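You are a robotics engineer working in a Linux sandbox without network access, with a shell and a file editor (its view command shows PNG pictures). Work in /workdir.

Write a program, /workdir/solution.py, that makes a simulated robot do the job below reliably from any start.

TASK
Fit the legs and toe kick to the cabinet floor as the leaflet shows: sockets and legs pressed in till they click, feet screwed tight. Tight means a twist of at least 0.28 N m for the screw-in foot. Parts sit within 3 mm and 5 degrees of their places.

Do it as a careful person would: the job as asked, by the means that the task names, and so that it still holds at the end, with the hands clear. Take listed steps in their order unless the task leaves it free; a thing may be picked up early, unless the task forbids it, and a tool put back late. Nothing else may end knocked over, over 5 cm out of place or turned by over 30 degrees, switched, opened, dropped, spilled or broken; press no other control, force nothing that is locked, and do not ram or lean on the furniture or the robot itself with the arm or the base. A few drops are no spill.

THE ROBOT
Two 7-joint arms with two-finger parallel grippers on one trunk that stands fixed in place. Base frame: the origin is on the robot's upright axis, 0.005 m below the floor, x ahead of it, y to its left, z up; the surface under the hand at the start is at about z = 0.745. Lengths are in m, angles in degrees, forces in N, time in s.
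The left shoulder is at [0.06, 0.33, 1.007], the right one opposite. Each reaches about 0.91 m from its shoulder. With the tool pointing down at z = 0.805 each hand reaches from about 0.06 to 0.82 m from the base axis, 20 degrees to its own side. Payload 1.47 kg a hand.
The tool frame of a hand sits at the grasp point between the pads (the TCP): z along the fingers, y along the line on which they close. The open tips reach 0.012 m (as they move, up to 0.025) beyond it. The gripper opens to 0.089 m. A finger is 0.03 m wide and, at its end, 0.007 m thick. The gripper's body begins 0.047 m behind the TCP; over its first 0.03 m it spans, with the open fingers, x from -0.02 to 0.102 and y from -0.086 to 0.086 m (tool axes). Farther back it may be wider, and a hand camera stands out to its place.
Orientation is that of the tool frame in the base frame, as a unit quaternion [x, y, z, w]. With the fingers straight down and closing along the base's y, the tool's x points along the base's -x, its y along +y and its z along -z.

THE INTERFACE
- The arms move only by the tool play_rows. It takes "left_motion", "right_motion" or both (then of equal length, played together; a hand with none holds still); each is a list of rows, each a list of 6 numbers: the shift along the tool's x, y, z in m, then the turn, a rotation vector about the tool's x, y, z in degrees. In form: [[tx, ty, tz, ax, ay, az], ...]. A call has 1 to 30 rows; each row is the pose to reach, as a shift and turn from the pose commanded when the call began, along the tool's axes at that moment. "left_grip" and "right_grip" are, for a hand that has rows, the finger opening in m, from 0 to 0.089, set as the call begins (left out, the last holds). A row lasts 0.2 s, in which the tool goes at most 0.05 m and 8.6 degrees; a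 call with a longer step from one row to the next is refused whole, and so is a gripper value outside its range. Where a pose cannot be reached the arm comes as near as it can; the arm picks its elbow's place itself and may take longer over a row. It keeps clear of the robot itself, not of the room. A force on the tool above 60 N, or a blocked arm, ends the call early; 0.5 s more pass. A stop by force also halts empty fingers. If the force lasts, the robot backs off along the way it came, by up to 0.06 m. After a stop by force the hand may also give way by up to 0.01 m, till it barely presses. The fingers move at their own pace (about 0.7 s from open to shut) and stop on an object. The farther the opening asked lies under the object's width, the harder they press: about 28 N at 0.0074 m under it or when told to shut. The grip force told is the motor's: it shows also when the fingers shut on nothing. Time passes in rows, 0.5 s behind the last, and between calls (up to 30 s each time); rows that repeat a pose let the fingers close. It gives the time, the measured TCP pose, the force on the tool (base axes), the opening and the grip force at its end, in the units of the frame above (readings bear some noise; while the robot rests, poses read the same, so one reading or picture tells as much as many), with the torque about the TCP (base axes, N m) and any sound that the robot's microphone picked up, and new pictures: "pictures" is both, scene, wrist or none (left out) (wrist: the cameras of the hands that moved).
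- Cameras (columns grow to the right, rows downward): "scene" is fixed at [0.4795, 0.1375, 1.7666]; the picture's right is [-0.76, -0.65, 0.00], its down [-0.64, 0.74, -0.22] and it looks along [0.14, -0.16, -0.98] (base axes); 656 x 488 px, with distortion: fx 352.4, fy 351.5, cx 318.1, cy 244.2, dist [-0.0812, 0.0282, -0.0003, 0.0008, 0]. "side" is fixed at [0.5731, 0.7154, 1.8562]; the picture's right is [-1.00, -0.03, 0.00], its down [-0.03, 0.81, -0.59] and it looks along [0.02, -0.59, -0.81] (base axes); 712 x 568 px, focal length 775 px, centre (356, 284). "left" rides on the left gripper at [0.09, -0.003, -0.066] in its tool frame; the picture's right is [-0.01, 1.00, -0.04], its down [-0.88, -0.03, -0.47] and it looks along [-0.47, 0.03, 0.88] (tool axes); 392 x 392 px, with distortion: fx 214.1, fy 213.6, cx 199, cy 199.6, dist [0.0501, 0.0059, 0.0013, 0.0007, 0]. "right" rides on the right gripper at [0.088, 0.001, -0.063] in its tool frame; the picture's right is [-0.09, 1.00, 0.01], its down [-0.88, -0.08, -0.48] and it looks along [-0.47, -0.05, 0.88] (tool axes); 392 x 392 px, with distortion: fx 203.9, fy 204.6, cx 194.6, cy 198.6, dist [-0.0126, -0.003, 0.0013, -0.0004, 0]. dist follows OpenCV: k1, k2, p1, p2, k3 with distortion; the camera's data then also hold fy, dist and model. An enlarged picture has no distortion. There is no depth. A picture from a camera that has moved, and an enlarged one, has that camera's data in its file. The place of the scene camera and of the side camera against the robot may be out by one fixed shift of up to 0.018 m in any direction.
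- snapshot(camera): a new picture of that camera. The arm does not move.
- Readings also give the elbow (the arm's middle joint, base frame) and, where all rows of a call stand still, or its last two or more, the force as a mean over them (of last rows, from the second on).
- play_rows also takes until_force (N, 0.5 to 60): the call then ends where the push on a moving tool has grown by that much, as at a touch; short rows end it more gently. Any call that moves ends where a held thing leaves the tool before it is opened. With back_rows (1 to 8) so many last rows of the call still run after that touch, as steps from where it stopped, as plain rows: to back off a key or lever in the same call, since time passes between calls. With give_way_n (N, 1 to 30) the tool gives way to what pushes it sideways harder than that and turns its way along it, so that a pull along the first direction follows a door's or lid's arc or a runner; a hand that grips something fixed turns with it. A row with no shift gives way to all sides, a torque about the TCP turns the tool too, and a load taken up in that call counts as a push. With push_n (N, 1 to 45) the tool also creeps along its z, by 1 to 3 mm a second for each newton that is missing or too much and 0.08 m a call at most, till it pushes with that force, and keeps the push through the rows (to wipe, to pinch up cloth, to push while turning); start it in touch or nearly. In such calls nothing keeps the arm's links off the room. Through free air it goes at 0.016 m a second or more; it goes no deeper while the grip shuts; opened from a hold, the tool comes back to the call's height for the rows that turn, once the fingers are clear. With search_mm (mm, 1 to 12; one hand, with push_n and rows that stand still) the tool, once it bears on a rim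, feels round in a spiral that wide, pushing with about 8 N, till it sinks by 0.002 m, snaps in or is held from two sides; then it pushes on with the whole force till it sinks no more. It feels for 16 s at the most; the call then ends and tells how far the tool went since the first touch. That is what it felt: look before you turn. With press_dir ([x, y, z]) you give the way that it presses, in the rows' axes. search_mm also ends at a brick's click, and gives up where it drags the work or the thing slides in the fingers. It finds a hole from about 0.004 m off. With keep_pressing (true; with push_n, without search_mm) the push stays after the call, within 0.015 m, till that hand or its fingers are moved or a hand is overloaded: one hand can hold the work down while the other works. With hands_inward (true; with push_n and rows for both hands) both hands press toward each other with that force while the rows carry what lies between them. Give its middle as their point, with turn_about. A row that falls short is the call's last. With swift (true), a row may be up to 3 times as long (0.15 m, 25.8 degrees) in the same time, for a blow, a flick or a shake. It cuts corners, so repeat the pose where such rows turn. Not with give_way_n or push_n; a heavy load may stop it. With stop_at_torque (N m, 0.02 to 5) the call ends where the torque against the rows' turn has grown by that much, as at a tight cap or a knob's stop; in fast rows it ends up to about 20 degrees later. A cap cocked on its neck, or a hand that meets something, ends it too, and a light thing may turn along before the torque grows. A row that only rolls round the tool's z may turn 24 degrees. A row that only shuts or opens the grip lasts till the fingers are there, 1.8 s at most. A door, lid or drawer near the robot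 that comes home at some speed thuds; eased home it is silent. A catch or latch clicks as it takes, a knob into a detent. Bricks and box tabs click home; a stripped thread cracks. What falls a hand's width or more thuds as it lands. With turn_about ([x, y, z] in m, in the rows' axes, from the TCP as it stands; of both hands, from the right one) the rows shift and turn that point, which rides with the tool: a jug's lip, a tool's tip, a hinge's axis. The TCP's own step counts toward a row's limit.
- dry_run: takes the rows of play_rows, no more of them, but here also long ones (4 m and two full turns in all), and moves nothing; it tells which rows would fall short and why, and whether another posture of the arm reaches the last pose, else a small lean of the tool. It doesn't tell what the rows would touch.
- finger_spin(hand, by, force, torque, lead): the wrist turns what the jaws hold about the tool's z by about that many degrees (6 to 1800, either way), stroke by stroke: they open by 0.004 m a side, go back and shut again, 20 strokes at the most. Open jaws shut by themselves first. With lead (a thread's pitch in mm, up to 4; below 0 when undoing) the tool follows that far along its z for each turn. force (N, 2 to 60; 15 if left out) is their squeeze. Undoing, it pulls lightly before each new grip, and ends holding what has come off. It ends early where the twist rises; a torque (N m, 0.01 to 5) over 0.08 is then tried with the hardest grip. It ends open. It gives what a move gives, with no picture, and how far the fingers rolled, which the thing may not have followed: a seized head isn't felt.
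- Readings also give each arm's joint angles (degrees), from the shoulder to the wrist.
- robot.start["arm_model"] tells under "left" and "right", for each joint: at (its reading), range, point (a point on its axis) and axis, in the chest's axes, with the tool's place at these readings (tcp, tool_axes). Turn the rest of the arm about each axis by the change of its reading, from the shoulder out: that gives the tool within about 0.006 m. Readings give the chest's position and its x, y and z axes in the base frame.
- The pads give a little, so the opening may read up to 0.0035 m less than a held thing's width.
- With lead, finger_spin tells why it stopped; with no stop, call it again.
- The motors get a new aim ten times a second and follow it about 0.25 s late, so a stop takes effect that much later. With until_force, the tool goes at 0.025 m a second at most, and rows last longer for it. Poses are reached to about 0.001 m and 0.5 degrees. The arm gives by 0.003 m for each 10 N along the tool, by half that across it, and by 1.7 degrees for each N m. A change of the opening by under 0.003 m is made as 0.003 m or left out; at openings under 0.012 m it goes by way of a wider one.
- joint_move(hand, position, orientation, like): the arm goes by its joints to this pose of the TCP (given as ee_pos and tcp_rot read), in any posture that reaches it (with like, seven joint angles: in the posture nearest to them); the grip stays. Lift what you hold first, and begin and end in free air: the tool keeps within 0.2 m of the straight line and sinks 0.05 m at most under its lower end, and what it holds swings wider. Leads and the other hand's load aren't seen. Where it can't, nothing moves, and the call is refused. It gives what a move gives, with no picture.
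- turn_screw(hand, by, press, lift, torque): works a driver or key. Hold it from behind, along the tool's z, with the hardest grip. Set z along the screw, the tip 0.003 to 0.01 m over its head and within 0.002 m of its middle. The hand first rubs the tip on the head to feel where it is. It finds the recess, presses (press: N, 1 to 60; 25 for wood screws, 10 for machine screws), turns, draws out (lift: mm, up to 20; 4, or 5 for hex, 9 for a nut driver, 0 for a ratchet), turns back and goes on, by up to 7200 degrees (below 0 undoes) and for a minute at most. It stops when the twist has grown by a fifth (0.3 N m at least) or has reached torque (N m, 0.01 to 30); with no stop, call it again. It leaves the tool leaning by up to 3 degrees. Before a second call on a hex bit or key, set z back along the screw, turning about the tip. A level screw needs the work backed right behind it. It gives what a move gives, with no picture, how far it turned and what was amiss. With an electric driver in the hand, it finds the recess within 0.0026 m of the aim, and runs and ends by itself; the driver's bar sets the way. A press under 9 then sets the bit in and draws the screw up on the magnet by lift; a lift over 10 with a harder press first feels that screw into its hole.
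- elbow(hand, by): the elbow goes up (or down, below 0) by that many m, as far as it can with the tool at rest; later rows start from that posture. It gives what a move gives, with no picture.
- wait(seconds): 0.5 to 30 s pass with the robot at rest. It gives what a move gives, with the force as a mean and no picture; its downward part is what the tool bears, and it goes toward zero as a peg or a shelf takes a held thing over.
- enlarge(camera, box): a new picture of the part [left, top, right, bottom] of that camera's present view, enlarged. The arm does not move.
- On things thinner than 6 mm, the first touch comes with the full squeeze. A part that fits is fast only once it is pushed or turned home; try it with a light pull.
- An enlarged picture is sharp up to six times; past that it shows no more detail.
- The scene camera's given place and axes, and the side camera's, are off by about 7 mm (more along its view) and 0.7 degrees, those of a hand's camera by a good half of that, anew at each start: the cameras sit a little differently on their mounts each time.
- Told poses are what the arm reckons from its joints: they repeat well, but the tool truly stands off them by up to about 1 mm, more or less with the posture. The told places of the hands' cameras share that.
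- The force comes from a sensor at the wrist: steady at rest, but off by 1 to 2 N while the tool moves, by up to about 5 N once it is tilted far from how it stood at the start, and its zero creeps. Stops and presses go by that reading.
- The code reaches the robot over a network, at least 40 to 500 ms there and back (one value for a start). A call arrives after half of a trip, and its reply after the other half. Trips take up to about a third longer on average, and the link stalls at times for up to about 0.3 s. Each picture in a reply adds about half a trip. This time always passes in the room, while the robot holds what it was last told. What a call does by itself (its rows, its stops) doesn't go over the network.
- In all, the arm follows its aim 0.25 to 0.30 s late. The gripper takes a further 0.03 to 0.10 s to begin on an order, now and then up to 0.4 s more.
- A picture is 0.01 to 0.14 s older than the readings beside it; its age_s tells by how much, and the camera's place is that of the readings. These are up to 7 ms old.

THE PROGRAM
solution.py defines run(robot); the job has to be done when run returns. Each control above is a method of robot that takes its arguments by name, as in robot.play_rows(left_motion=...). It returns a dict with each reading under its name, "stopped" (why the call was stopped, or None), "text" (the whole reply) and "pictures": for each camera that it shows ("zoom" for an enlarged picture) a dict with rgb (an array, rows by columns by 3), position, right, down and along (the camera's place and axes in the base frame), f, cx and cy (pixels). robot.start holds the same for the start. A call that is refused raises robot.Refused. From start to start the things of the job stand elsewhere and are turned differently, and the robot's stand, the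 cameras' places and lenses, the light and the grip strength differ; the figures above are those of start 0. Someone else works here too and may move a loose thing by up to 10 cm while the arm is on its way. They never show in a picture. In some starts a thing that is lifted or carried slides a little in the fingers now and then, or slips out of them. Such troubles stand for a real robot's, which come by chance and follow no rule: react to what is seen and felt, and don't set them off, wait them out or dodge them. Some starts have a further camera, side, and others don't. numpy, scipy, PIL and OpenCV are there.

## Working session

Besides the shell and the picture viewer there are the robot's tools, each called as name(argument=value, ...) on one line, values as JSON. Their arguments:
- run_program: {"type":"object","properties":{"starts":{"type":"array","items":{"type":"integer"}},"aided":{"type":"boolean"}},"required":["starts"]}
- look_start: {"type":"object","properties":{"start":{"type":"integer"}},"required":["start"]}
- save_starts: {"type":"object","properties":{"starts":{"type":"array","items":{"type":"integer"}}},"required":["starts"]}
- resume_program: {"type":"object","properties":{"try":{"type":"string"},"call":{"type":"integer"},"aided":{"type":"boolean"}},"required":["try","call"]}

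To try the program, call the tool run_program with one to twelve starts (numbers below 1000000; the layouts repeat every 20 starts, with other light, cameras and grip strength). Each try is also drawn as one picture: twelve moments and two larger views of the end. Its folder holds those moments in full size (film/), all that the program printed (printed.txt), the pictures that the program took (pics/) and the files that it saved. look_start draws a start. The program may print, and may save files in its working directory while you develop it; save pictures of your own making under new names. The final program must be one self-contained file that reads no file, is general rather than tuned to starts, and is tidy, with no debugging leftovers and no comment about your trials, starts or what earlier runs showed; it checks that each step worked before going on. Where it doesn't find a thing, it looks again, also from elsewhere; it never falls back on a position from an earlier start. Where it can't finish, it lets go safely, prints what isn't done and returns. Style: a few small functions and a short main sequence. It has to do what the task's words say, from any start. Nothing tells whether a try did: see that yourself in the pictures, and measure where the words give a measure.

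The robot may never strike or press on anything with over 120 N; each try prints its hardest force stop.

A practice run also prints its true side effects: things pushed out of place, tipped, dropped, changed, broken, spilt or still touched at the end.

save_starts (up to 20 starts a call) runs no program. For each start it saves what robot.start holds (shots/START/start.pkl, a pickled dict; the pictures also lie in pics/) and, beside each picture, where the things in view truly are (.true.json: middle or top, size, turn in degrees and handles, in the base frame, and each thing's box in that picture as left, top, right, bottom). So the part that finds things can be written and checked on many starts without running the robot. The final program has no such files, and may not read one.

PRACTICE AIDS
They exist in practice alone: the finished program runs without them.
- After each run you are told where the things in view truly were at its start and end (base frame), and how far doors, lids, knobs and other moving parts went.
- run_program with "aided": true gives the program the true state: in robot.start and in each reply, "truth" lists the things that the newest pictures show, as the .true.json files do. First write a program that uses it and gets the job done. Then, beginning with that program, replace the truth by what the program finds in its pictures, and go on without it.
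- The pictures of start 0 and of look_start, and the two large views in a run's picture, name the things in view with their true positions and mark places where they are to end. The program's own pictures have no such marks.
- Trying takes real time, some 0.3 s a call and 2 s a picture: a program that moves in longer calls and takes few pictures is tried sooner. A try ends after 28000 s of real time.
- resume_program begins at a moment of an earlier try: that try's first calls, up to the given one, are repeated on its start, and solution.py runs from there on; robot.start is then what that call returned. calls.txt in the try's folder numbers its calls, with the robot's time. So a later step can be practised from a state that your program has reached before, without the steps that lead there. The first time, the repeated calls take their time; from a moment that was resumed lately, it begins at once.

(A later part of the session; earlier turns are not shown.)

View /workdir/v/sc0.png

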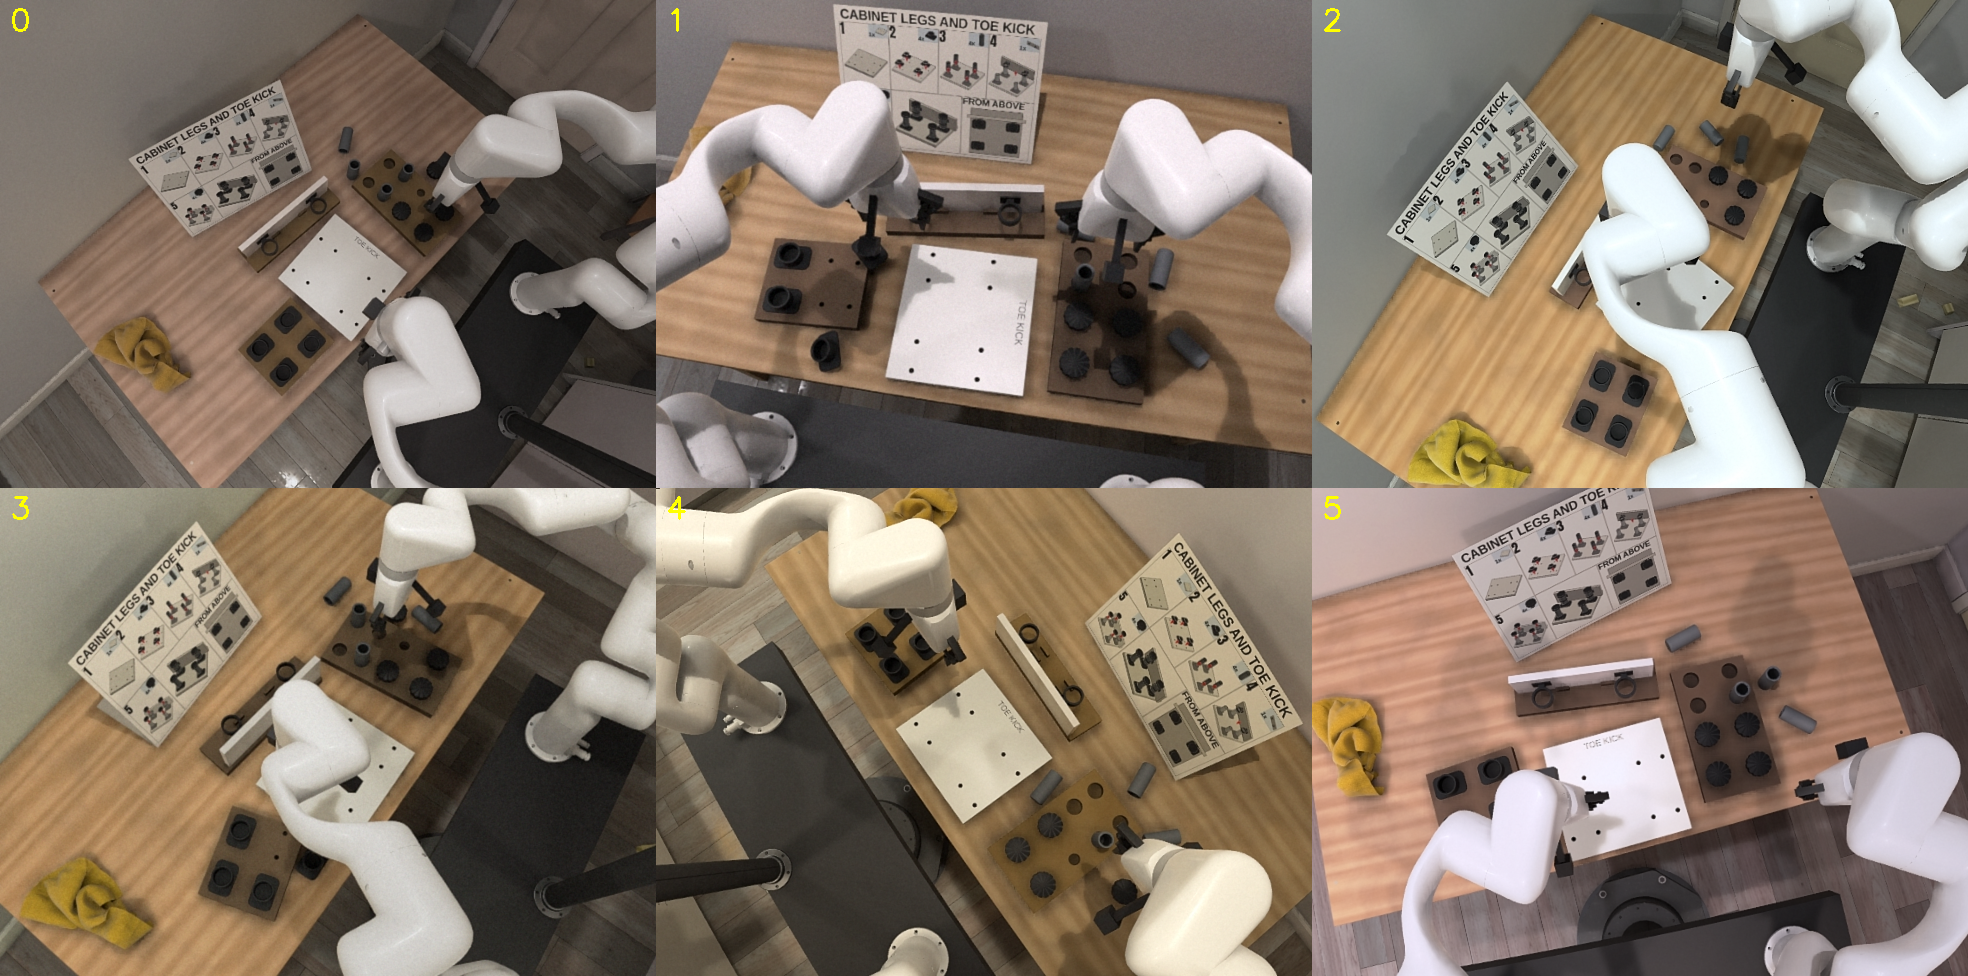

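View /workdir/v/sc1.png

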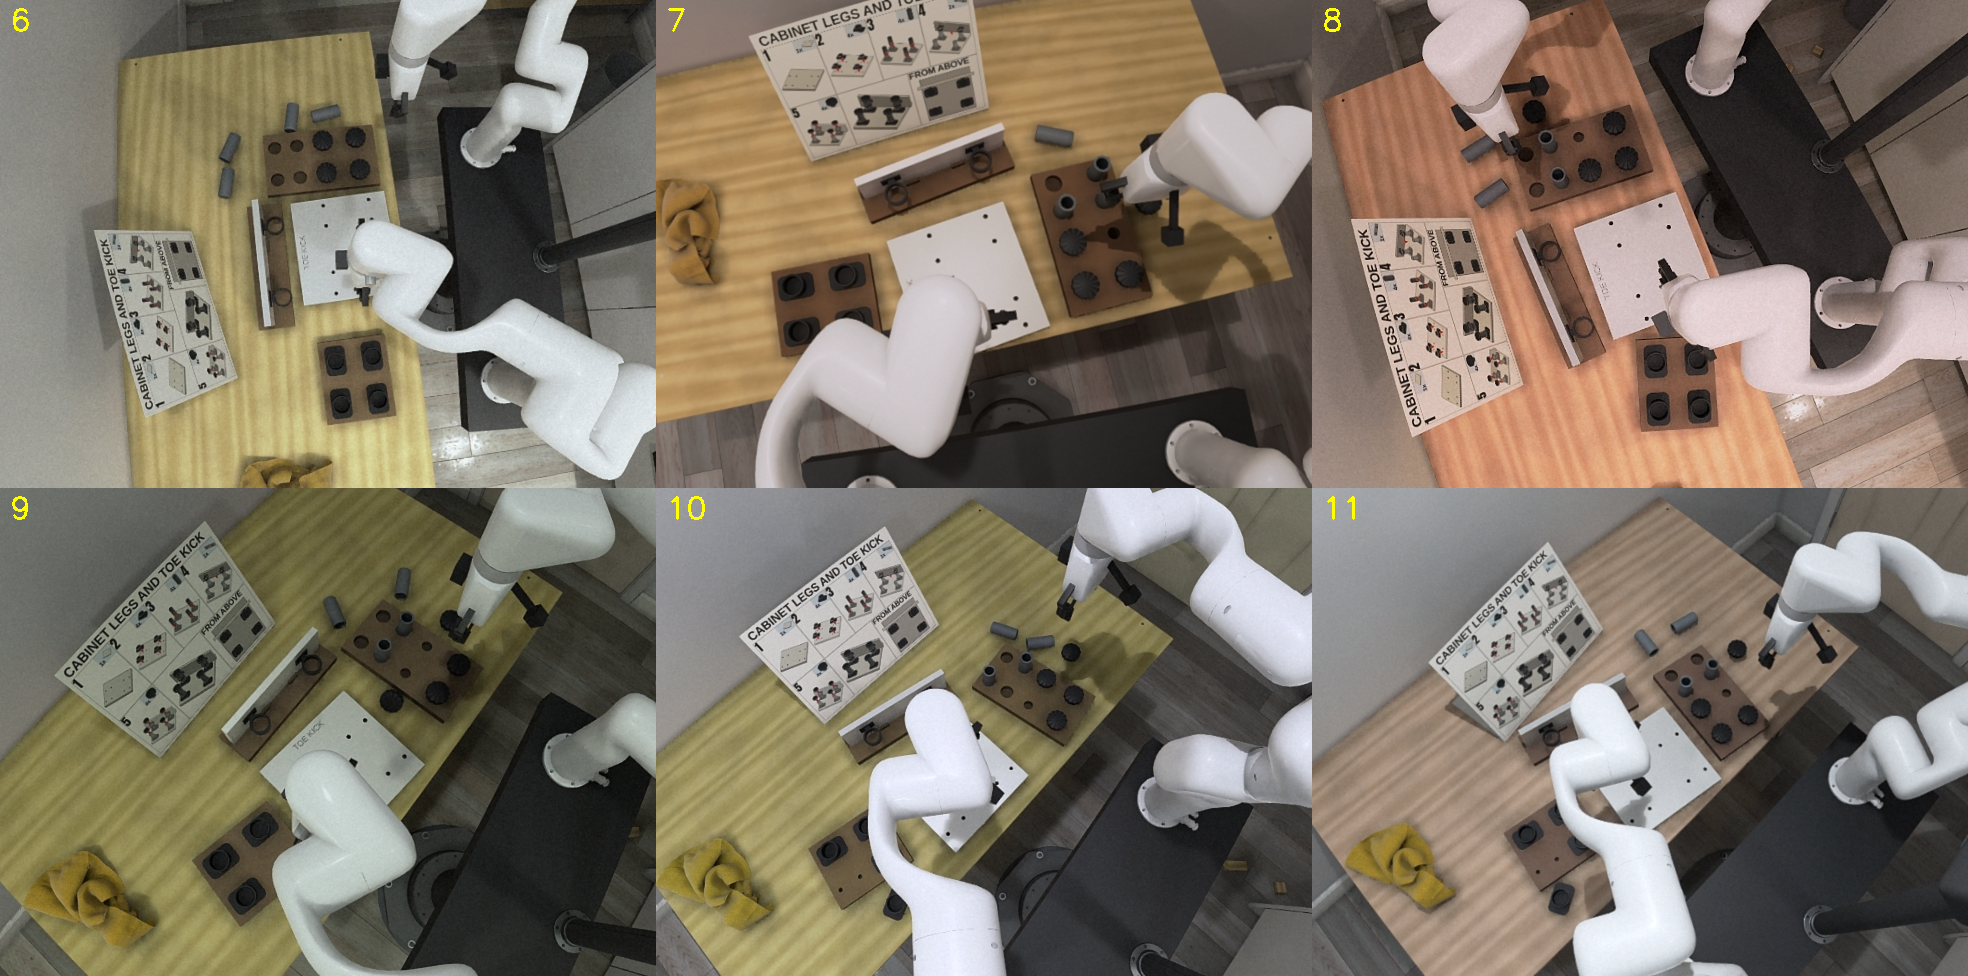

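View /workdir/v/sc2.png

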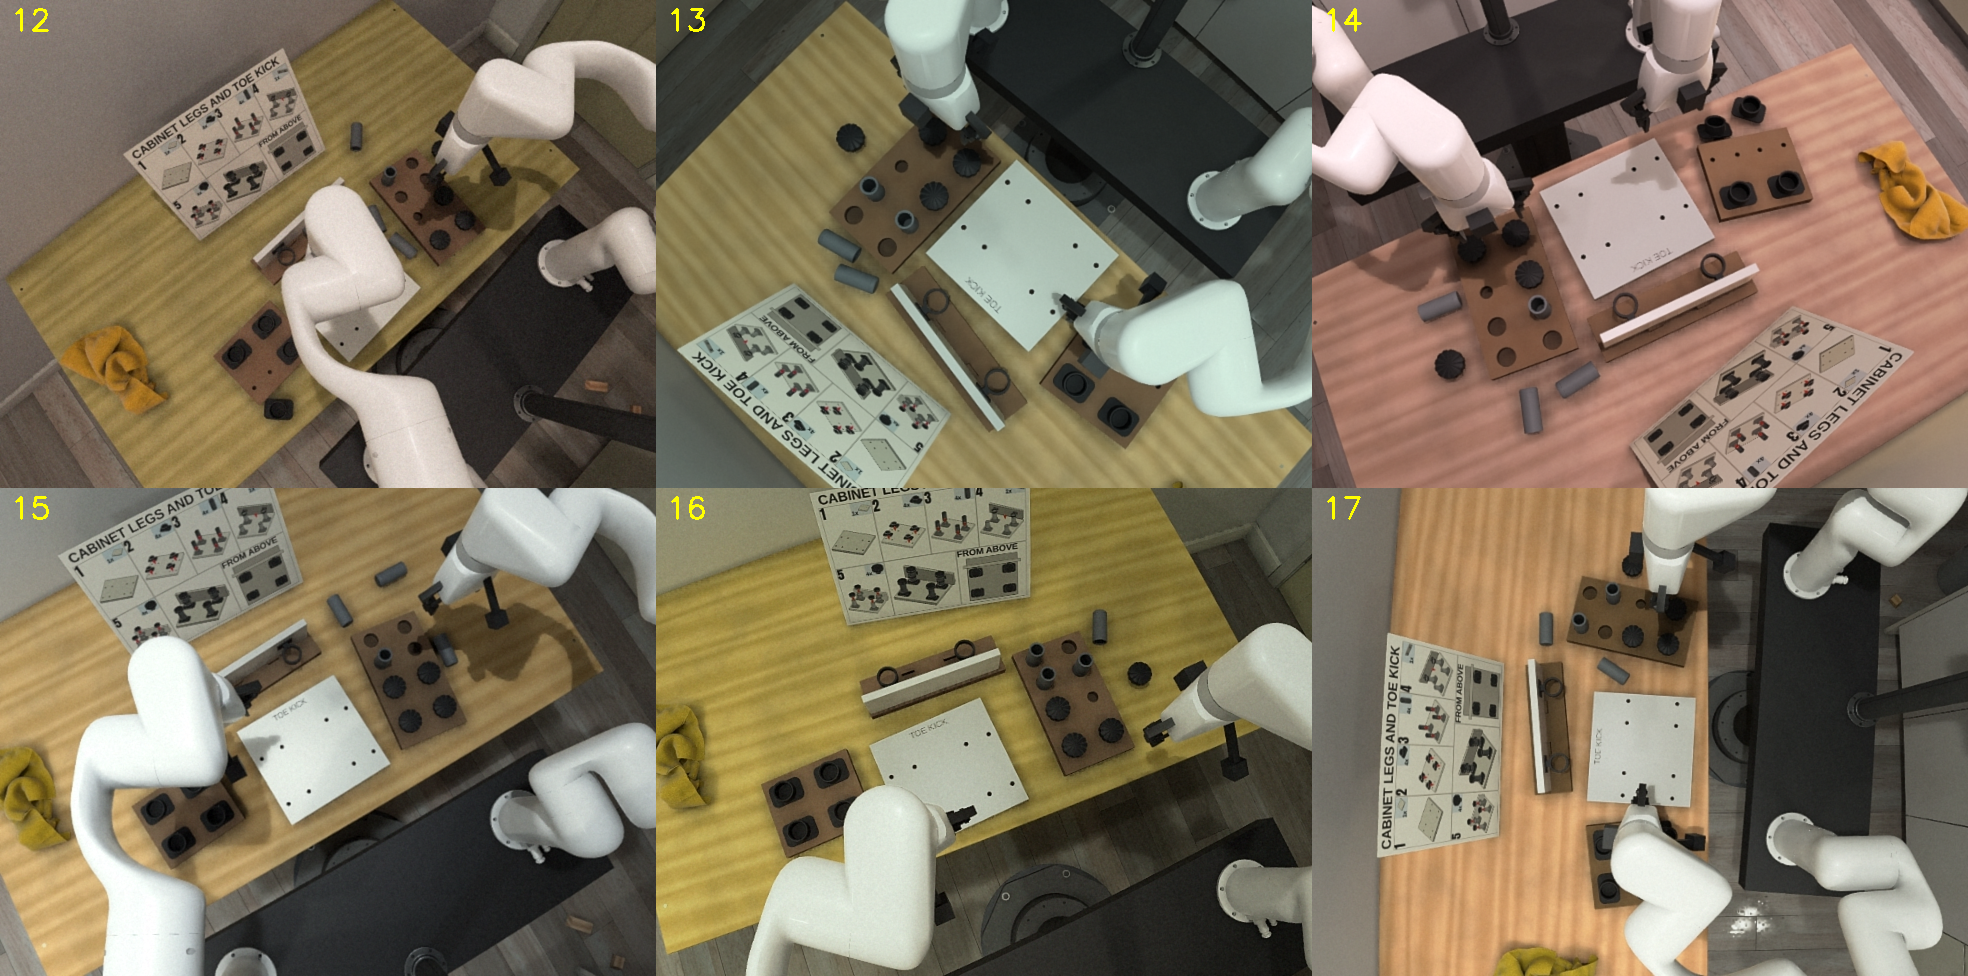

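```bash
cd /workdir; cat > solution.py <<'E'
import numpy as np
from PIL import Image
def run(robot):
    print([m for m in dir(robot) if not m.startswith('_')])
    print(robot.start.get('truth'))
    def z(cam,box,name):
        r=robot.enlarge(camera=cam,box=box)
        p=r['pictures']['zoom']
        print(name,{k:(v if k!='rgb' else v.shape) for k,v in p.items()})
        Image.fromarray(p['rgb']).save(name+'.png')
        return r
    r=z('scene',[150,0,385,145],'leaf')
    print(r['text'])
    z('scene',[150,0,270,80],'leaf_a')
    z('scene',[260,0,380,80],'leaf_b')
    z('scene',[175,65,295,145],'leaf_c')
    z('scene',[270,45,390,125],'leaf_d')
    z('scene',[195,130,360,240],'kick')
    z('scene',[350,110,510,300],'legs')
    z('scene',[100,255,220,375],'sock')
E
```

```text
(no output)
```

run_program(starts=[16], aided=true)

```text
start 16: the program ran to its end; ended at 6 s after 8 calls; force stops 0; side effects: none; picture: runs/002_start16/film.png
truly, at the start (base frame, m): cabinet floor panel middle [0.534, 0.124, 0.739], turned -90.0 degrees; toe kick middle [0.736, 0.078, 0.791], turned 87.0 degrees; leg socket middle [0.626, 0.442, 0.758], turned 90.0 degrees; leg socket middle [0.626, 0.343, 0.758], turned 90.0 degrees; leg socket middle [0.541, 0.442, 0.758], turned 90.0 degrees; leg socket middle [0.541, 0.344, 0.758], turned 90.0 degrees; cabinet leg middle [0.627, -0.139, 0.771], turned 154.0 degrees; cabinet leg middle [0.623, -0.224, 0.771], turned -20.0 degrees; cabinet leg middle [0.684, -0.141, 0.771], turned 145.0 degrees; cabinet leg middle [0.697, -0.315, 0.746], turned -28.0 degrees; screw-in foot middle [0.477, -0.133, 0.754], turned 18.0 degrees; screw-in foot middle [0.474, -0.218, 0.754], turned 40.0 degrees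; screw-in foot middle [0.561, -0.136, 0.754], turned 82.0 degrees; screw-in foot middle [0.561, -0.338, 0.748], turned 102.0 degrees; leg parts board middle [0.568, -0.179, 0.74], turned -92.0 degrees; leg socket parts board middle [0.584, 0.393, 0.74], turned -90.0 degrees
truly, at the end (base frame, m): cabinet floor panel middle [0.534, 0.124, 0.739], turned -90.0 degrees; toe kick middle [0.736, 0.078, 0.791], turned 87.0 degrees; leg socket middle [0.626, 0.442, 0.758], turned 90.0 degrees; leg socket middle [0.626, 0.343, 0.758], turned 90.0 degrees; leg socket middle [0.541, 0.442, 0.758], turned 90.0 degrees; leg socket middle [0.541, 0.344, 0.758], turned 90.0 degrees; cabinet leg middle [0.627, -0.139, 0.771], turned 154.0 degrees; cabinet leg middle [0.623, -0.224, 0.771], turned -20.0 degrees; cabinet leg middle [0.684, -0.141, 0.771], turned 145.0 degrees; cabinet leg middle [0.697, -0.315, 0.746], turned -28.0 degrees; screw-in foot middle [0.477, -0.133, 0.754], turned 18.0 degrees; screw-in foot middle [0.474, -0.218, 0.754], turned 40.0 degrees; screw-in foot middle [0.561, -0.136, 0.754], turned 82.0 degrees; screw-in foot middle [0.561, -0.338, 0.748], turned 102.0 degrees; leg parts board middle [0.568, -0.179, 0.74], turned -92.0 degrees; leg socket parts board middle [0.584, 0.393, 0.74], turned -90.0 degrees
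 102.0, 'tilt': 0, 'foot_top_z': [0.73, 0.766]}, {'name': 'leg parts board', 'centre': [0.568, -0.179, 0.74], 'size': [0.161, 0.285, 0.021], 'yaw': -92.0, 'tilt': 0, 'foot_top_z': [0.73, 0.751]}, {'name': 'leg socket parts board', 'centre': [0.584, 0.393, 0.74], 'size': [0.19, 0.161, 0.021], 'yaw': -90.0, 'tilt': 0, 'foot_top_z': [0.73, 0.751]}]
leaf {'position': array([0.3701, 0.1559, 1.754 ]), 'right': array([-0.4133, -0.9106,  0.    ]), 'down': array([-0.8829,  0.4007, -0.245 ]), 'along': array([ 0.2231, -0.1013, -0.9695]), 'f': 1346.3, 'cx': 463.5, 'cy': 719.8, 'age_s': 0.087, 'rgb': (489, 656, 3)}
2.67 times; it has an f, cx and cy of its own
leaf_a {'position': array([0.3701, 0.1559, 1.754 ]), 'right': array([-0.4133, -0.9106,  0.    ]), 'down': array([-0.8829,  0.4007, -0.245 ]), 'along': array([ 0.2231, -0.1013, -0.9695]), 'f': 2599.6, 'cx': 895.1, 'cy': 1335.7, 'age_s': 0.082, 'rgb': (489, 656, 3)}
leaf_b {'position': array([0.3701, 0.1559, 1.754 ]), 'right': array([-0.4133, -0.9106,  0.    ]), 'down': array([-0.8829,  0.4007, -0.245 ]), 'along': array([ 0.2231, -0.1013, -0.9695]), 'f': 2661.5, 'cx': 303.5, 'cy': 1353.5, 'age_s': 0.077, 'rgb': (489, 656, 3)}
leaf_c {'position': array([0.3701, 0.1559, 1.754 ]), 'right': array([-0.4133, -0.9106,  0.    ]), 'down': array([-0.8829,  0.4007, -0.245 ]), 'along': array([ 0.2231, -0.1013, -0.9695]), 'f': 2671.4, 'cx': 766.3, 'cy': 996.9, 'age_s': 0.082, 'rgb': (489, 656, 3)}
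leaf_d {'position': array([0.3701, 0.1559, 1.754 ]), 'right': array([-0.4133, -0.9106,  0.    ]), 'down': array([-0.8829,  0.4007, -0.245 ]), 'along': array([ 0.2231, -0.1013, -0.9695]), 'f': 2689.6, 'cx': 248.9, 'cy': 1110.2, 'age_s': 0.101, 'rgb': (489, 656, 3)}
kick {'position': array([0.3701, 0.1559, 1.754 ]), 'right': array([-0.4133, -0.9106,  0.    ]), 'down': array([-0.8829,  0.4007, -0.245 ]), 'along': array([ 0.2231, -0.1013, -0.9695]), 'f': 1977.7, 'cx': 480.5, 'cy': 478.8, 'age_s': 0.073, 'rgb': (489, 656, 3)}
legs {'position': array([0.3701, 0.1559, 1.754 ]), 'right': array([-0.4133, -0.9106,  0.    ]), 'down': array([-0.8829,  0.4007, -0.245 ]), 'along': array([ 0.2231, -0.1013, -0.9695]), 'f': 1255.3, 'cx': 35.2, 'cy': 344.8, 'age_s': 0.088, 'rgb': (489, 656, 3)}
sock {'position': array([0.3701, 0.1559, 1.754 ]), 'right': array([-0.4133, -0.9106,  0.    ]), 'down': array([-0.8829,  0.4007, -0.245 ]), 'along': array([ 0.2231, -0.1013, -0.9695]), 'f': 1974.3, 'cx': 953.0, 'cy': -44.7, 'age_s': 0.084, 'rgb': (489, 656, 3)}
```

```bash
cd /workdir; ls runs runs/002_start16 runs/002_start16/*/; head -c 700 runs/002_start16/printed.txt; cat runs/002_start16/calls.txt; cat > mont.py <<'E'
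import sys,numpy as np,cv2
out=sys.argv[1]; n=int(sys.argv[2]); sc=float(sys.argv[3]); ims=[cv2.imread(f) for f in sys.argv[4:]]
h=max(i.shape[0] for i in ims); w=max(i.shape[1] for i in ims)
ims=[cv2.resize(np.pad(i,((0,h-i.shape[0]),(0,w-i.shape[1]),(0,0))),None,fx=sc,fy=sc,interpolation=cv2.INTER_AREA if sc<1 else cv2.INTER_CUBIC) for i in ims]
for i,f in zip(ims,sys.argv[4:]): cv2.putText(i,f.split('/')[-1][:-4],(3,14),0,0.45,(0,255,255),1)
while len(ims)%n: ims.append(ims[0]*0)
cv2.imwrite(out,np.vstack([np.hstack(ims[i:i+n]) for i in range(0,len(ims),n)]))
E
cd runs/002_start16; python3 ../../mont.py ../../v/a.png 2 1 leaf_?.png;  python3 ../../mont.py ../../v/b.png 2 1 kick.png legs.png sock.png leaf.png
```

```text
runs:
002_start16

runs/002_start16:
calls.txt
film
film.png
kick.png
leaf.png
leaf_a.png
leaf_b.png
leaf_c.png
leaf_d.png
legs.png
pics
printed.txt
sock.png
solution.py

runs/002_start16/film/:
00_0s.png
01_0s.png
02_0s.png
03_6s.png
04_6s.png
05_6s.png
06_6s.png
07_6s.png
08_6s.png
09_6s.png
10_6s.png
11_6s.png

runs/002_start16/pics/:
000_left.json
000_left.png
000_right.json
000_right.png
000_scene.json
000_scene.png
000_side.json
000_side.png
001_zoom.json
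001_zoom.png
002_zoom.json
002_zoom.png
003_zoom.json
003_zoom.png
004_zoom.json
004_zoom.png
005_zoom.json
005_zoom.png
006_zoom.json
006_zoom.png
007_zoom.json
007_zoom.png
008_zoom.json
008_zoom.png
['Refused', 'start']
[{'name': 'cabinet floor panel', 'centre': [0.534, 0.124, 0.739], 'size': [0.253, 0.237, 0.017], 'yaw': -90.0, 'tilt': 0, 'foot_top_z': [0.73, 0.747]}, {'name': 'toe kick', 'centre': [0.736, 0.078, 0.791], 'size': [0.287, 0.067, 0.08], 'yaw': 87.0, 'tilt': 0, 'foot_top_z': [0.751, 0.831]}, {'name': 'leg socket', 'centre': [0.626, 0.442, 0.758], 'size': [0.068, 0.047, 0.034], 'yaw': 90.0, 'tilt': 0, 'foot_top_z': [0.741, 0.776]}, {'name': 'leg socket', 'centre': [0.626, 0.343, 0.758], 'size': [0.068, 0.047, 0.034], 'yaw': 90.0, 'tilt': 0, 'foot_top_z': [0.741, 0.776]}, {'name': 'leg socket', 'centre': [0.541, 0.442, 0.758], 'size': [0.068, 0.047, 0.034], 'yaw': 90.0, 'til1 0.2 s enlarge
2 1.0 s enlarge
3 1.8 s enlarge
4 2.5 s enlarge
5 3.3 s enlarge
6 4.0 s enlarge
7 4.8 s enlarge
8 5.6 s enlarge
```

View /workdir/v/a.png

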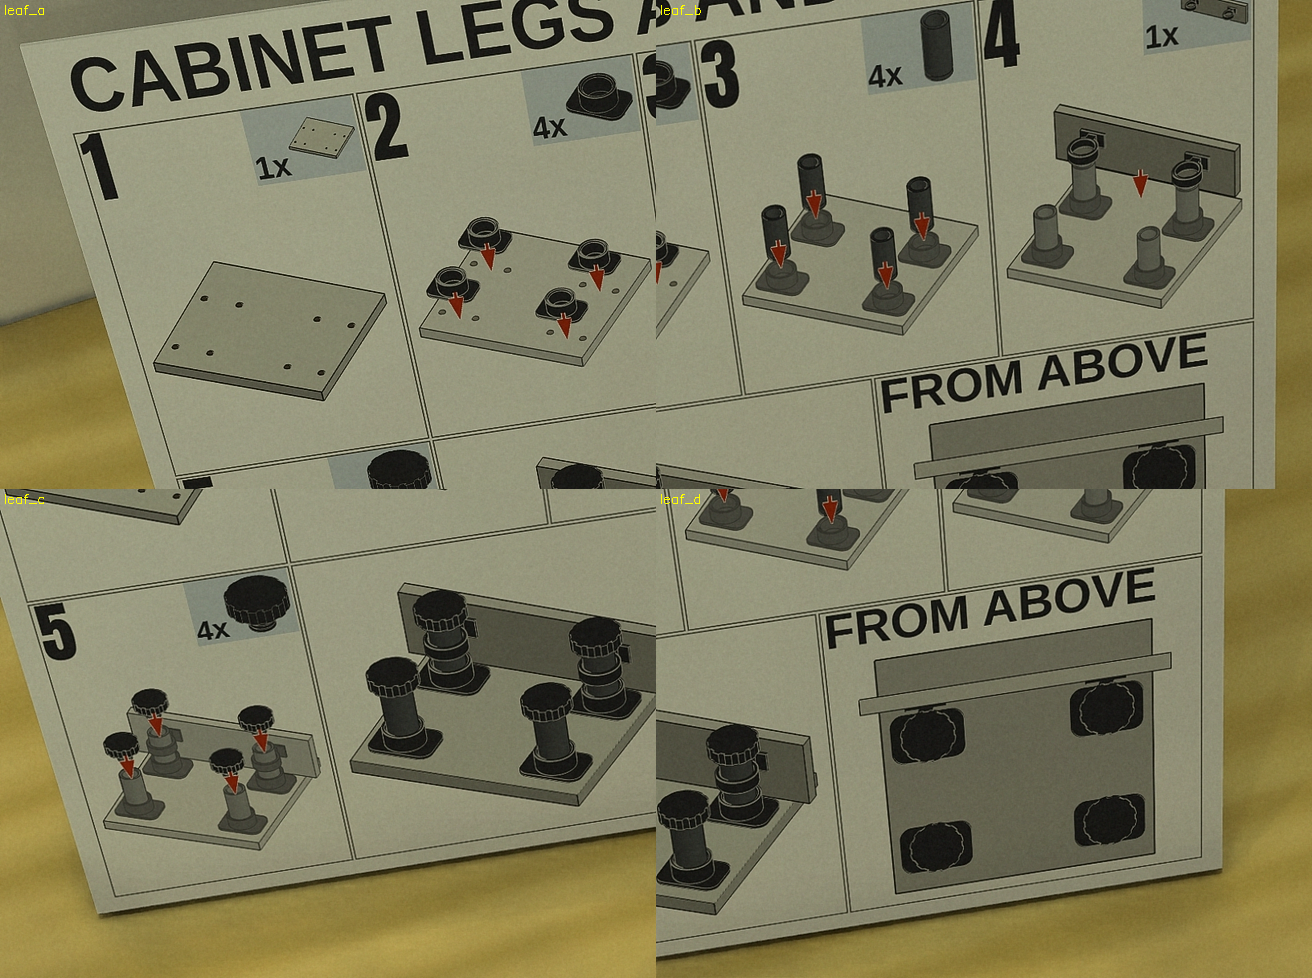

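View /workdir/v/b.png

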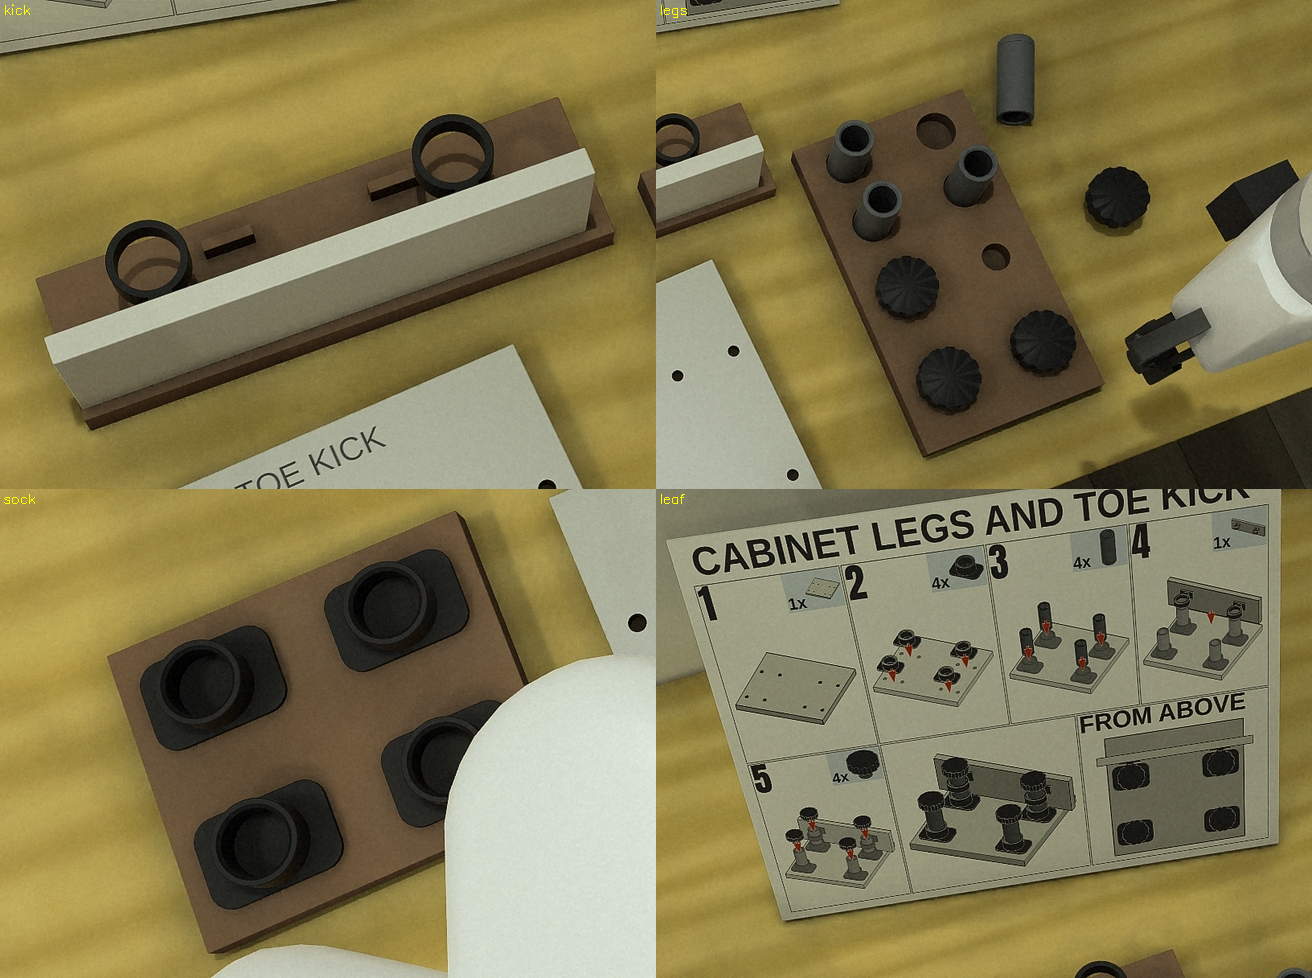

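save_starts(starts=[20,21,22,23,24,25,26,27,28,29,30,31,32,33,34,35,36,37,38,39])

```text
shots/20: start.pkl, pics/000_scene.true.json, pics/000_right.true.json, pics/000_left.true.json, pics/000_side.true.json
shots/21: start.pkl, pics/000_scene.true.json, pics/000_right.true.json, pics/000_left.true.json, pics/000_side.true.json
shots/22: start.pkl, pics/000_scene.true.json, pics/000_right.true.json, pics/000_left.true.json, pics/000_side.true.json
shots/23: start.pkl, pics/000_scene.true.json, pics/000_right.true.json, pics/000_left.true.json, pics/000_side.true.json
shots/24: start.pkl, pics/000_scene.true.json, pics/000_right.true.json, pics/000_left.true.json, pics/000_side.true.json
shots/25: start.pkl, pics/000_scene.true.json, pics/000_right.true.json, pics/000_left.true.json, pics/000_side.true.json
shots/26: start.pkl, pics/000_scene.true.json, pics/000_right.true.json, pics/000_left.true.json, pics/000_side.true.json
shots/27: start.pkl, pics/000_scene.true.json, pics/000_right.true.json, pics/000_left.true.json, pics/000_side.true.json
shots/28: start.pkl, pics/000_scene.true.json, pics/000_right.true.json, pics/000_left.true.json, pics/000_side.true.json
shots/29: start.pkl, pics/000_scene.true.json, pics/000_right.true.json, pics/000_left.true.json, pics/000_side.true.json
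shots/30: start.pkl, pics/000_scene.true.json, pics/000_right.true.json, pics/000_left.true.json, pics/000_side.true.json
shots/31: start.pkl, pics/000_scene.true.json, pics/000_right.true.json, pics/000_left.true.json, pics/000_side.true.json
shots/32: start.pkl, pics/000_scene.true.json, pics/000_right.true.json, pics/000_left.true.json, pics/000_side.true.json
shots/33: start.pkl, pics/000_scene.true.json, pics/000_right.true.json, pics/000_left.true.json, pics/000_side.true.json
shots/34: start.pkl, pics/000_scene.true.json, pics/000_right.true.json, pics/000_left.true.json, pics/000_side.true.json
shots/35: start.pkl, pics/000_scene.true.json, pics/000_right.true.json, pics/000_left.true.json, pics/000_side.true.json
shots/36: start.pkl, pics/000_scene.true.json, pics/000_right.true.json, pics/000_left.true.json, pics/000_side.true.json
shots/37: start.pkl, pics/000_scene.true.json, pics/000_right.true.json, pics/000_left.true.json, pics/000_side.true.json
shots/38: start.pkl, pics/000_scene.true.json, pics/000_right.true.json, pics/000_left.true.json, pics/000_side.true.json
shots/39: start.pkl, pics/000_scene.true.json, pics/000_right.true.json, pics/000_left.true.json, pics/000_side.true.json
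```

save_starts(starts=[40,41,42,43,44,45,46,47,48,49,50,51,52,53,54,55,56,57,58,59])

```text
shots/40: start.pkl, pics/000_scene.true.json, pics/000_right.true.json, pics/000_left.true.json, pics/000_side.true.json
shots/41: start.pkl, pics/000_scene.true.json, pics/000_right.true.json, pics/000_left.true.json, pics/000_side.true.json
shots/42: start.pkl, pics/000_scene.true.json, pics/000_right.true.json, pics/000_left.true.json, pics/000_side.true.json
shots/43: start.pkl, pics/000_scene.true.json, pics/000_right.true.json, pics/000_left.true.json, pics/000_side.true.json
shots/44: start.pkl, pics/000_scene.true.json, pics/000_right.true.json, pics/000_left.true.json, pics/000_side.true.json
shots/45: start.pkl, pics/000_scene.true.json, pics/000_right.true.json, pics/000_left.true.json, pics/000_side.true.json
shots/46: start.pkl, pics/000_scene.true.json, pics/000_right.true.json, pics/000_left.true.json, pics/000_side.true.json
shots/47: start.pkl, pics/000_scene.true.json, pics/000_right.true.json, pics/000_left.true.json, pics/000_side.true.json
shots/48: start.pkl, pics/000_scene.true.json, pics/000_right.true.json, pics/000_left.true.json, pics/000_side.true.json
shots/49: start.pkl, pics/000_scene.true.json, pics/000_right.true.json, pics/000_left.true.json, pics/000_side.true.json
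shots/50: start.pkl, pics/000_scene.true.json, pics/000_right.true.json, pics/000_left.true.json, pics/000_side.true.json
shots/51: start.pkl, pics/000_scene.true.json, pics/000_right.true.json, pics/000_left.true.json, pics/000_side.true.json
shots/52: start.pkl, pics/000_scene.true.json, pics/000_right.true.json, pics/000_left.true.json, pics/000_side.true.json
shots/53: start.pkl, pics/000_scene.true.json, pics/000_right.true.json, pics/000_left.true.json, pics/000_side.true.json
shots/54: start.pkl, pics/000_scene.true.json, pics/000_right.true.json, pics/000_left.true.json, pics/000_side.true.json
shots/55: start.pkl, pics/000_scene.true.json, pics/000_right.true.json, pics/000_left.true.json, pics/000_side.true.json
shots/56: start.pkl, pics/000_scene.true.json, pics/000_right.true.json, pics/000_left.true.json, pics/000_side.true.json
shots/57: start.pkl, pics/000_scene.true.json, pics/000_right.true.json, pics/000_left.true.json, pics/000_side.true.json
shots/58: start.pkl, pics/000_scene.true.json, pics/000_right.true.json, pics/000_left.true.json, pics/000_side.true.json
shots/59: start.pkl, pics/000_scene.true.json, pics/000_right.true.json, pics/000_left.true.json, pics/000_side.true.json
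```

```bash
cd /workdir; cat > truths.py <<'E'
import json,glob,os,pickle,numpy as np
def truth(s):
    T={}
    for f in glob.glob(f'/workdir/shots/{s}/pics/*.true.json'):
        for t in json.load(open(f))['things']: T[(t['name'],tuple(t['centre']))]=t
    return list(T.values())
if __name__=='__main__':
  for s in sorted(map(int,os.listdir('shots')),key=lambda s:(s%20,s)):
    T=truth(s); g=lambda n:[t for t in T if t['name']==n]
    p=g('cabinet floor panel')[0]; k=g('toe kick')[0]
    d=pickle.load(open(f'shots/{s}/start.pkl','rb'))
    print(s,'side' in d['pictures'],'P',p['centre'][:2],p['size'][0],p['yaw'],p['foot_top_z'][0],'K',k['centre'][:2],k['yaw'],k['tilt'],'S',[t['tilt'] for t in g('leg socket')],'L',[t['tilt'] for t in g('cabinet leg')],'F',[t['tilt'] for t in g('screw-in foot')])
E
python3 truths.py | tr -d ' ' | sed 's/True/ T /;s/False/ F /'
```

```text
0 T P[0.521,-0.009]0.273180.00.745K[0.723,-0.021]-98.00S[0,0,0,0]L[0,0,0,90]F[0,0,0,0]
20 T P[0.521,-0.009]0.273180.00.745K[0.723,-0.021]-98.00S[0,0,0,0]L[0,0,0,90]F[0,0,0,0]
40 T P[0.521,-0.009]0.273180.00.745K[0.723,-0.021]-98.00S[0,0,0,0]L[0,0,0,90]F[0,0,0,0]
1 T P[0.361,0.011]0.274-178.00.746K[0.563,0.045]-82.00S[0,0,0,25]L[0,90,90,90]F[0,0,0,0]
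21 T P[0.361,0.011]0.274-178.00.746K[0.563,0.045]-82.00S[0,0,0,12]L[0,90,90,90]F[0,0,0,0]
41 T P[0.361,0.011]0.274-178.00.746K[0.563,0.045]-82.00S[0,0,0,25]L[0,90,90,90]F[0,0,0,0]
2 T P[0.389,-0.017]0.25-103.00.749K[0.584,-0.042]-92.00S[0,0,0,0]L[90,90,90,90]F[0,0,54,0]
22 T P[0.389,-0.017]0.25-103.00.749K[0.584,-0.042]-92.00S[0,0,0,0]L[90,90,90,90]F[0,0,54,0]
42 T P[0.389,-0.017]0.25-103.00.749K[0.584,-0.042]-92.00S[0,0,0,0]L[90,90,90,90]F[0,0,54,0]
3 T P[0.441,0.01]0.268-92.00.73K[0.653,-0.017]81.00S[0,0,0,0]L[0,90,90,0]F[0,0,0,0]
23 T P[0.441,0.01]0.268-92.00.73K[0.653,-0.017]81.00S[0,0,0,0]L[0,90,90,0]F[0,0,0,0]
43 T P[0.441,0.01]0.268-92.00.73K[0.653,-0.017]81.00S[0,0,0,0]L[0,90,90,0]F[0,0,0,0]
4 T P[0.414,-0.026]0.258-89.00.732K[0.634,0.011]87.00S[0,0,0,0]L[90,0,90,90]F[0,0,0,0]
24 T P[0.414,-0.026]0.258-89.00.732K[0.634,0.011]87.00S[0,0,0,0]L[90,0,90,90]F[0,0,0,0]
44 T P[0.414,-0.026]0.258-89.00.732K[0.634,0.011]87.00S[0,0,0,0]L[90,0,90,90]F[0,0,0,0]
5 T P[0.49,-0.028]0.274-86.00.731K[0.715,-0.002]-94.00S[0,0,0,0]L[90,0,90,0]F[0,0,0,0]
25 T P[0.49,-0.028]0.274-86.00.731K[0.715,-0.002]-94.00S[0,0,0,0]L[90,0,90,0]F[0,0,0,0]
45 T P[0.49,-0.028]0.274-86.00.731K[0.715,-0.002]-94.00S[0,0,0,0]L[90,0,90,0]F[0,0,0,0]
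6 T P[0.475,-0.044]0.282-83.00.747K[0.663,0.0]-84.00S[0,0,0,0]L[90,90,90,90]F[0,0,0,0]
26 T P[0.475,-0.044]0.282-83.00.747K[0.663,0.0]-84.00S[0,0,0,0]L[90,90,90,90]F[0,0,0,0]
46 T P[0.475,-0.044]0.282-83.00.747K[0.663,0.0]-84.00S[0,0,0,0]L[90,90,90,90]F[0,0,0,0]
7 T P[0.473,0.076]0.28111.00.742K[0.701,0.105]-77.00S[0,0,0,0]L[0,0,90,0]F[0,0,0,0]
27 T P[0.473,0.076]0.28111.00.742K[0.701,0.105]-77.00S[0,0,0,0]L[0,0,90,0]F[0,0,0,0]
47 T P[0.473,0.076]0.28111.00.742K[0.701,0.105]-77.00S[0,0,0,0]L[0,0,90,0]F[0,0,0,0]
8 T P[0.436,0.032]0.278-97.00.745K[0.634,0.004]-93.00S[0,0,0,0]L[0,0,90,90]F[0,0,0,0]
28 T P[0.436,0.032]0.278-97.00.745K[0.634,0.004]-93.00S[0,0,0,0]L[0,0,90,90]F[0,0,0,0]
48 T P[0.436,0.032]0.278-97.00.745K[0.634,0.004]-93.00S[0,0,0,0]L[0,0,90,90]F[0,0,0,0]
9 T P[0.491,-0.044]0.264-103.00.734K[0.685,-0.109]-96.00S[0,0,0,33]L[0,0,90,90]F[0,0,54,0]
29 T P[0.491,-0.044]0.264-103.00.734K[0.685,-0.109]-96.00S[0,0,0,25]L[0,0,90,90]F[0,0,54,0]
49 T P[0.491,-0.044]0.264-103.00.734K[0.685,-0.109]-96.00S[0,0,0,25]L[0,0,90,90]F[0,0,54,0]
10 T P[0.491,-0.064]0.254-96.00.74K[0.694,-0.094]-107.00S[0,0,0,0]L[90,0,0,90]F[0,0,0,0]
30 T P[0.491,-0.064]0.254-96.00.74K[0.694,-0.094]-107.00S[0,0,0,0]L[90,0,0,90]F[0,0,0,0]
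50 T P[0.491,-0.064]0.254-96.00.74K[0.694,-0.094]-107.00S[0,0,0,0]L[90,0,0,90]F[0,0,0,0]
11 T P[0.445,0.014]0.26-99.00.74K[0.657,0.052]-103.00S[0,0,0,0]L[0,0,90,90]F[0,0,0,0]
31 T P[0.445,0.014]0.26-99.00.74K[0.657,0.052]-103.00S[0,0,0,0]L[0,0,90,90]F[0,0,0,0]
51 T P[0.445,0.014]0.26-99.00.74K[0.657,0.052]-103.00S[0,0,0,0]L[0,0,90,90]F[0,0,0,0]
12 T P[0.404,0.111]0.256-90.00.74K[0.578,0.086]-90.00S[0,0,0,0]L[90,90,0,90]F[0,0,0,0]
32 T P[0.404,0.111]0.256-90.00.74K[0.578,0.086]-90.00S[0,0,25,0]L[90,90,0,90]F[0,0,0,0]
52 T P[0.404,0.111]0.256-90.00.74K[0.578,0.086]-90.00S[0,0,0,0]L[90,90,0,90]F[0,0,0,0]
13 T P[0.418,0.091]0.287-93.00.746K[0.632,0.116]-102.00S[0,0,0,0]L[0,0,90,90]F[0,0,0,0]
33 T P[0.418,0.091]0.287-93.00.746K[0.632,0.116]-102.00S[0,0,0,0]L[0,0,90,90]F[0,0,0,0]
53 T P[0.418,0.091]0.287-93.00.746K[0.632,0.116]-102.00S[0,0,0,0]L[0,0,90,90]F[0,0,0,0]
14 T P[0.469,0.07]0.276-87.00.748K[0.664,0.075]-90.00S[0,0,0,25]L[0,90,90,90]F[0,0,0,0]
34 T P[0.469,0.07]0.276-87.00.748K[0.664,0.075]-90.00S[0,0,0,25]L[0,90,90,90]F[0,0,0,0]
54 T P[0.469,0.07]0.276-87.00.748K[0.664,0.075]-90.00S[0,0,0,25]L[0,90,90,90]F[0,0,0,0]
15 T P[0.408,-0.017]0.247-87.00.736K[0.601,0.012]-85.00S[0,0,0,0]L[0,90,90,90]F[0,0,0,0]
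35 T P[0.408,-0.017]0.247-87.00.736K[0.601,0.012]-85.00S[0,0,0,0]L[0,90,90,90]F[0,0,0,0]
55 T P[0.408,-0.017]0.247-87.00.736K[0.601,0.012]-85.00S[0,0,0,0]L[0,90,90,90]F[0,0,0,0]
16 T P[0.534,0.124]0.253-90.00.73K[0.736,0.078]87.00S[0,0,0,0]L[0,0,0,90]F[0,0,0,0]
36 T P[0.534,0.124]0.253-90.00.73K[0.736,0.078]87.00S[0,0,0,0]L[0,0,0,90]F[0,0,0,0]
56 T P[0.534,0.124]0.253-90.00.73K[0.736,0.078]87.00S[0,0,0,0]L[0,0,0,90]F[0,0,0,0]
17 T P[0.44,0.147]0.262-88.00.737K[0.652,0.115]-79.00S[0,0,0,32]L[90,0,0,90]F[0,0,0,0]
37 T P[0.44,0.148]0.262-88.00.737K[0.652,0.115]-79.00S[0,0,0,28]L[90,0,0,90]F[0,0,0,0]
57 T P[0.44,0.148]0.262-88.00.737K[0.652,0.115]-79.00S[0,0,0,25]L[90,0,0,90]F[0,0,0,0]
18 T P[0.387,-0.054]0.263-97.00.747K[0.571,-0.073]-101.00S[0,0,0,0]L[0,0,0,90]F[0,0,0,0]
38 T P[0.387,-0.054]0.263-97.00.747K[0.571,-0.073]-101.00S[0,0,0,0]L[0,0,0,90]F[0,0,0,0]
58 T P[0.387,-0.054]0.263-97.00.747K[0.571,-0.073]-101.00S[0,0,0,0]L[0,0,0,90]F[0,0,0,0]
19 T P[0.41,-0.008]0.26983.00.73K[0.617,-0.016]-83.00S[0,0,25,0]L[90,90,90,90]F[0,0,0,0]
39 T P[0.41,-0.008]0.26983.00.73K[0.617,-0.016]-83.00S[0,0,25,0]L[90,90,90,90]F[0,0,0,0]
59 T P[0.41,-0.008]0.26983.00.73K[0.617,-0.016]-83.00S[0,0,25,0]L[90,90,90,90]F[0,0,0,0]
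```

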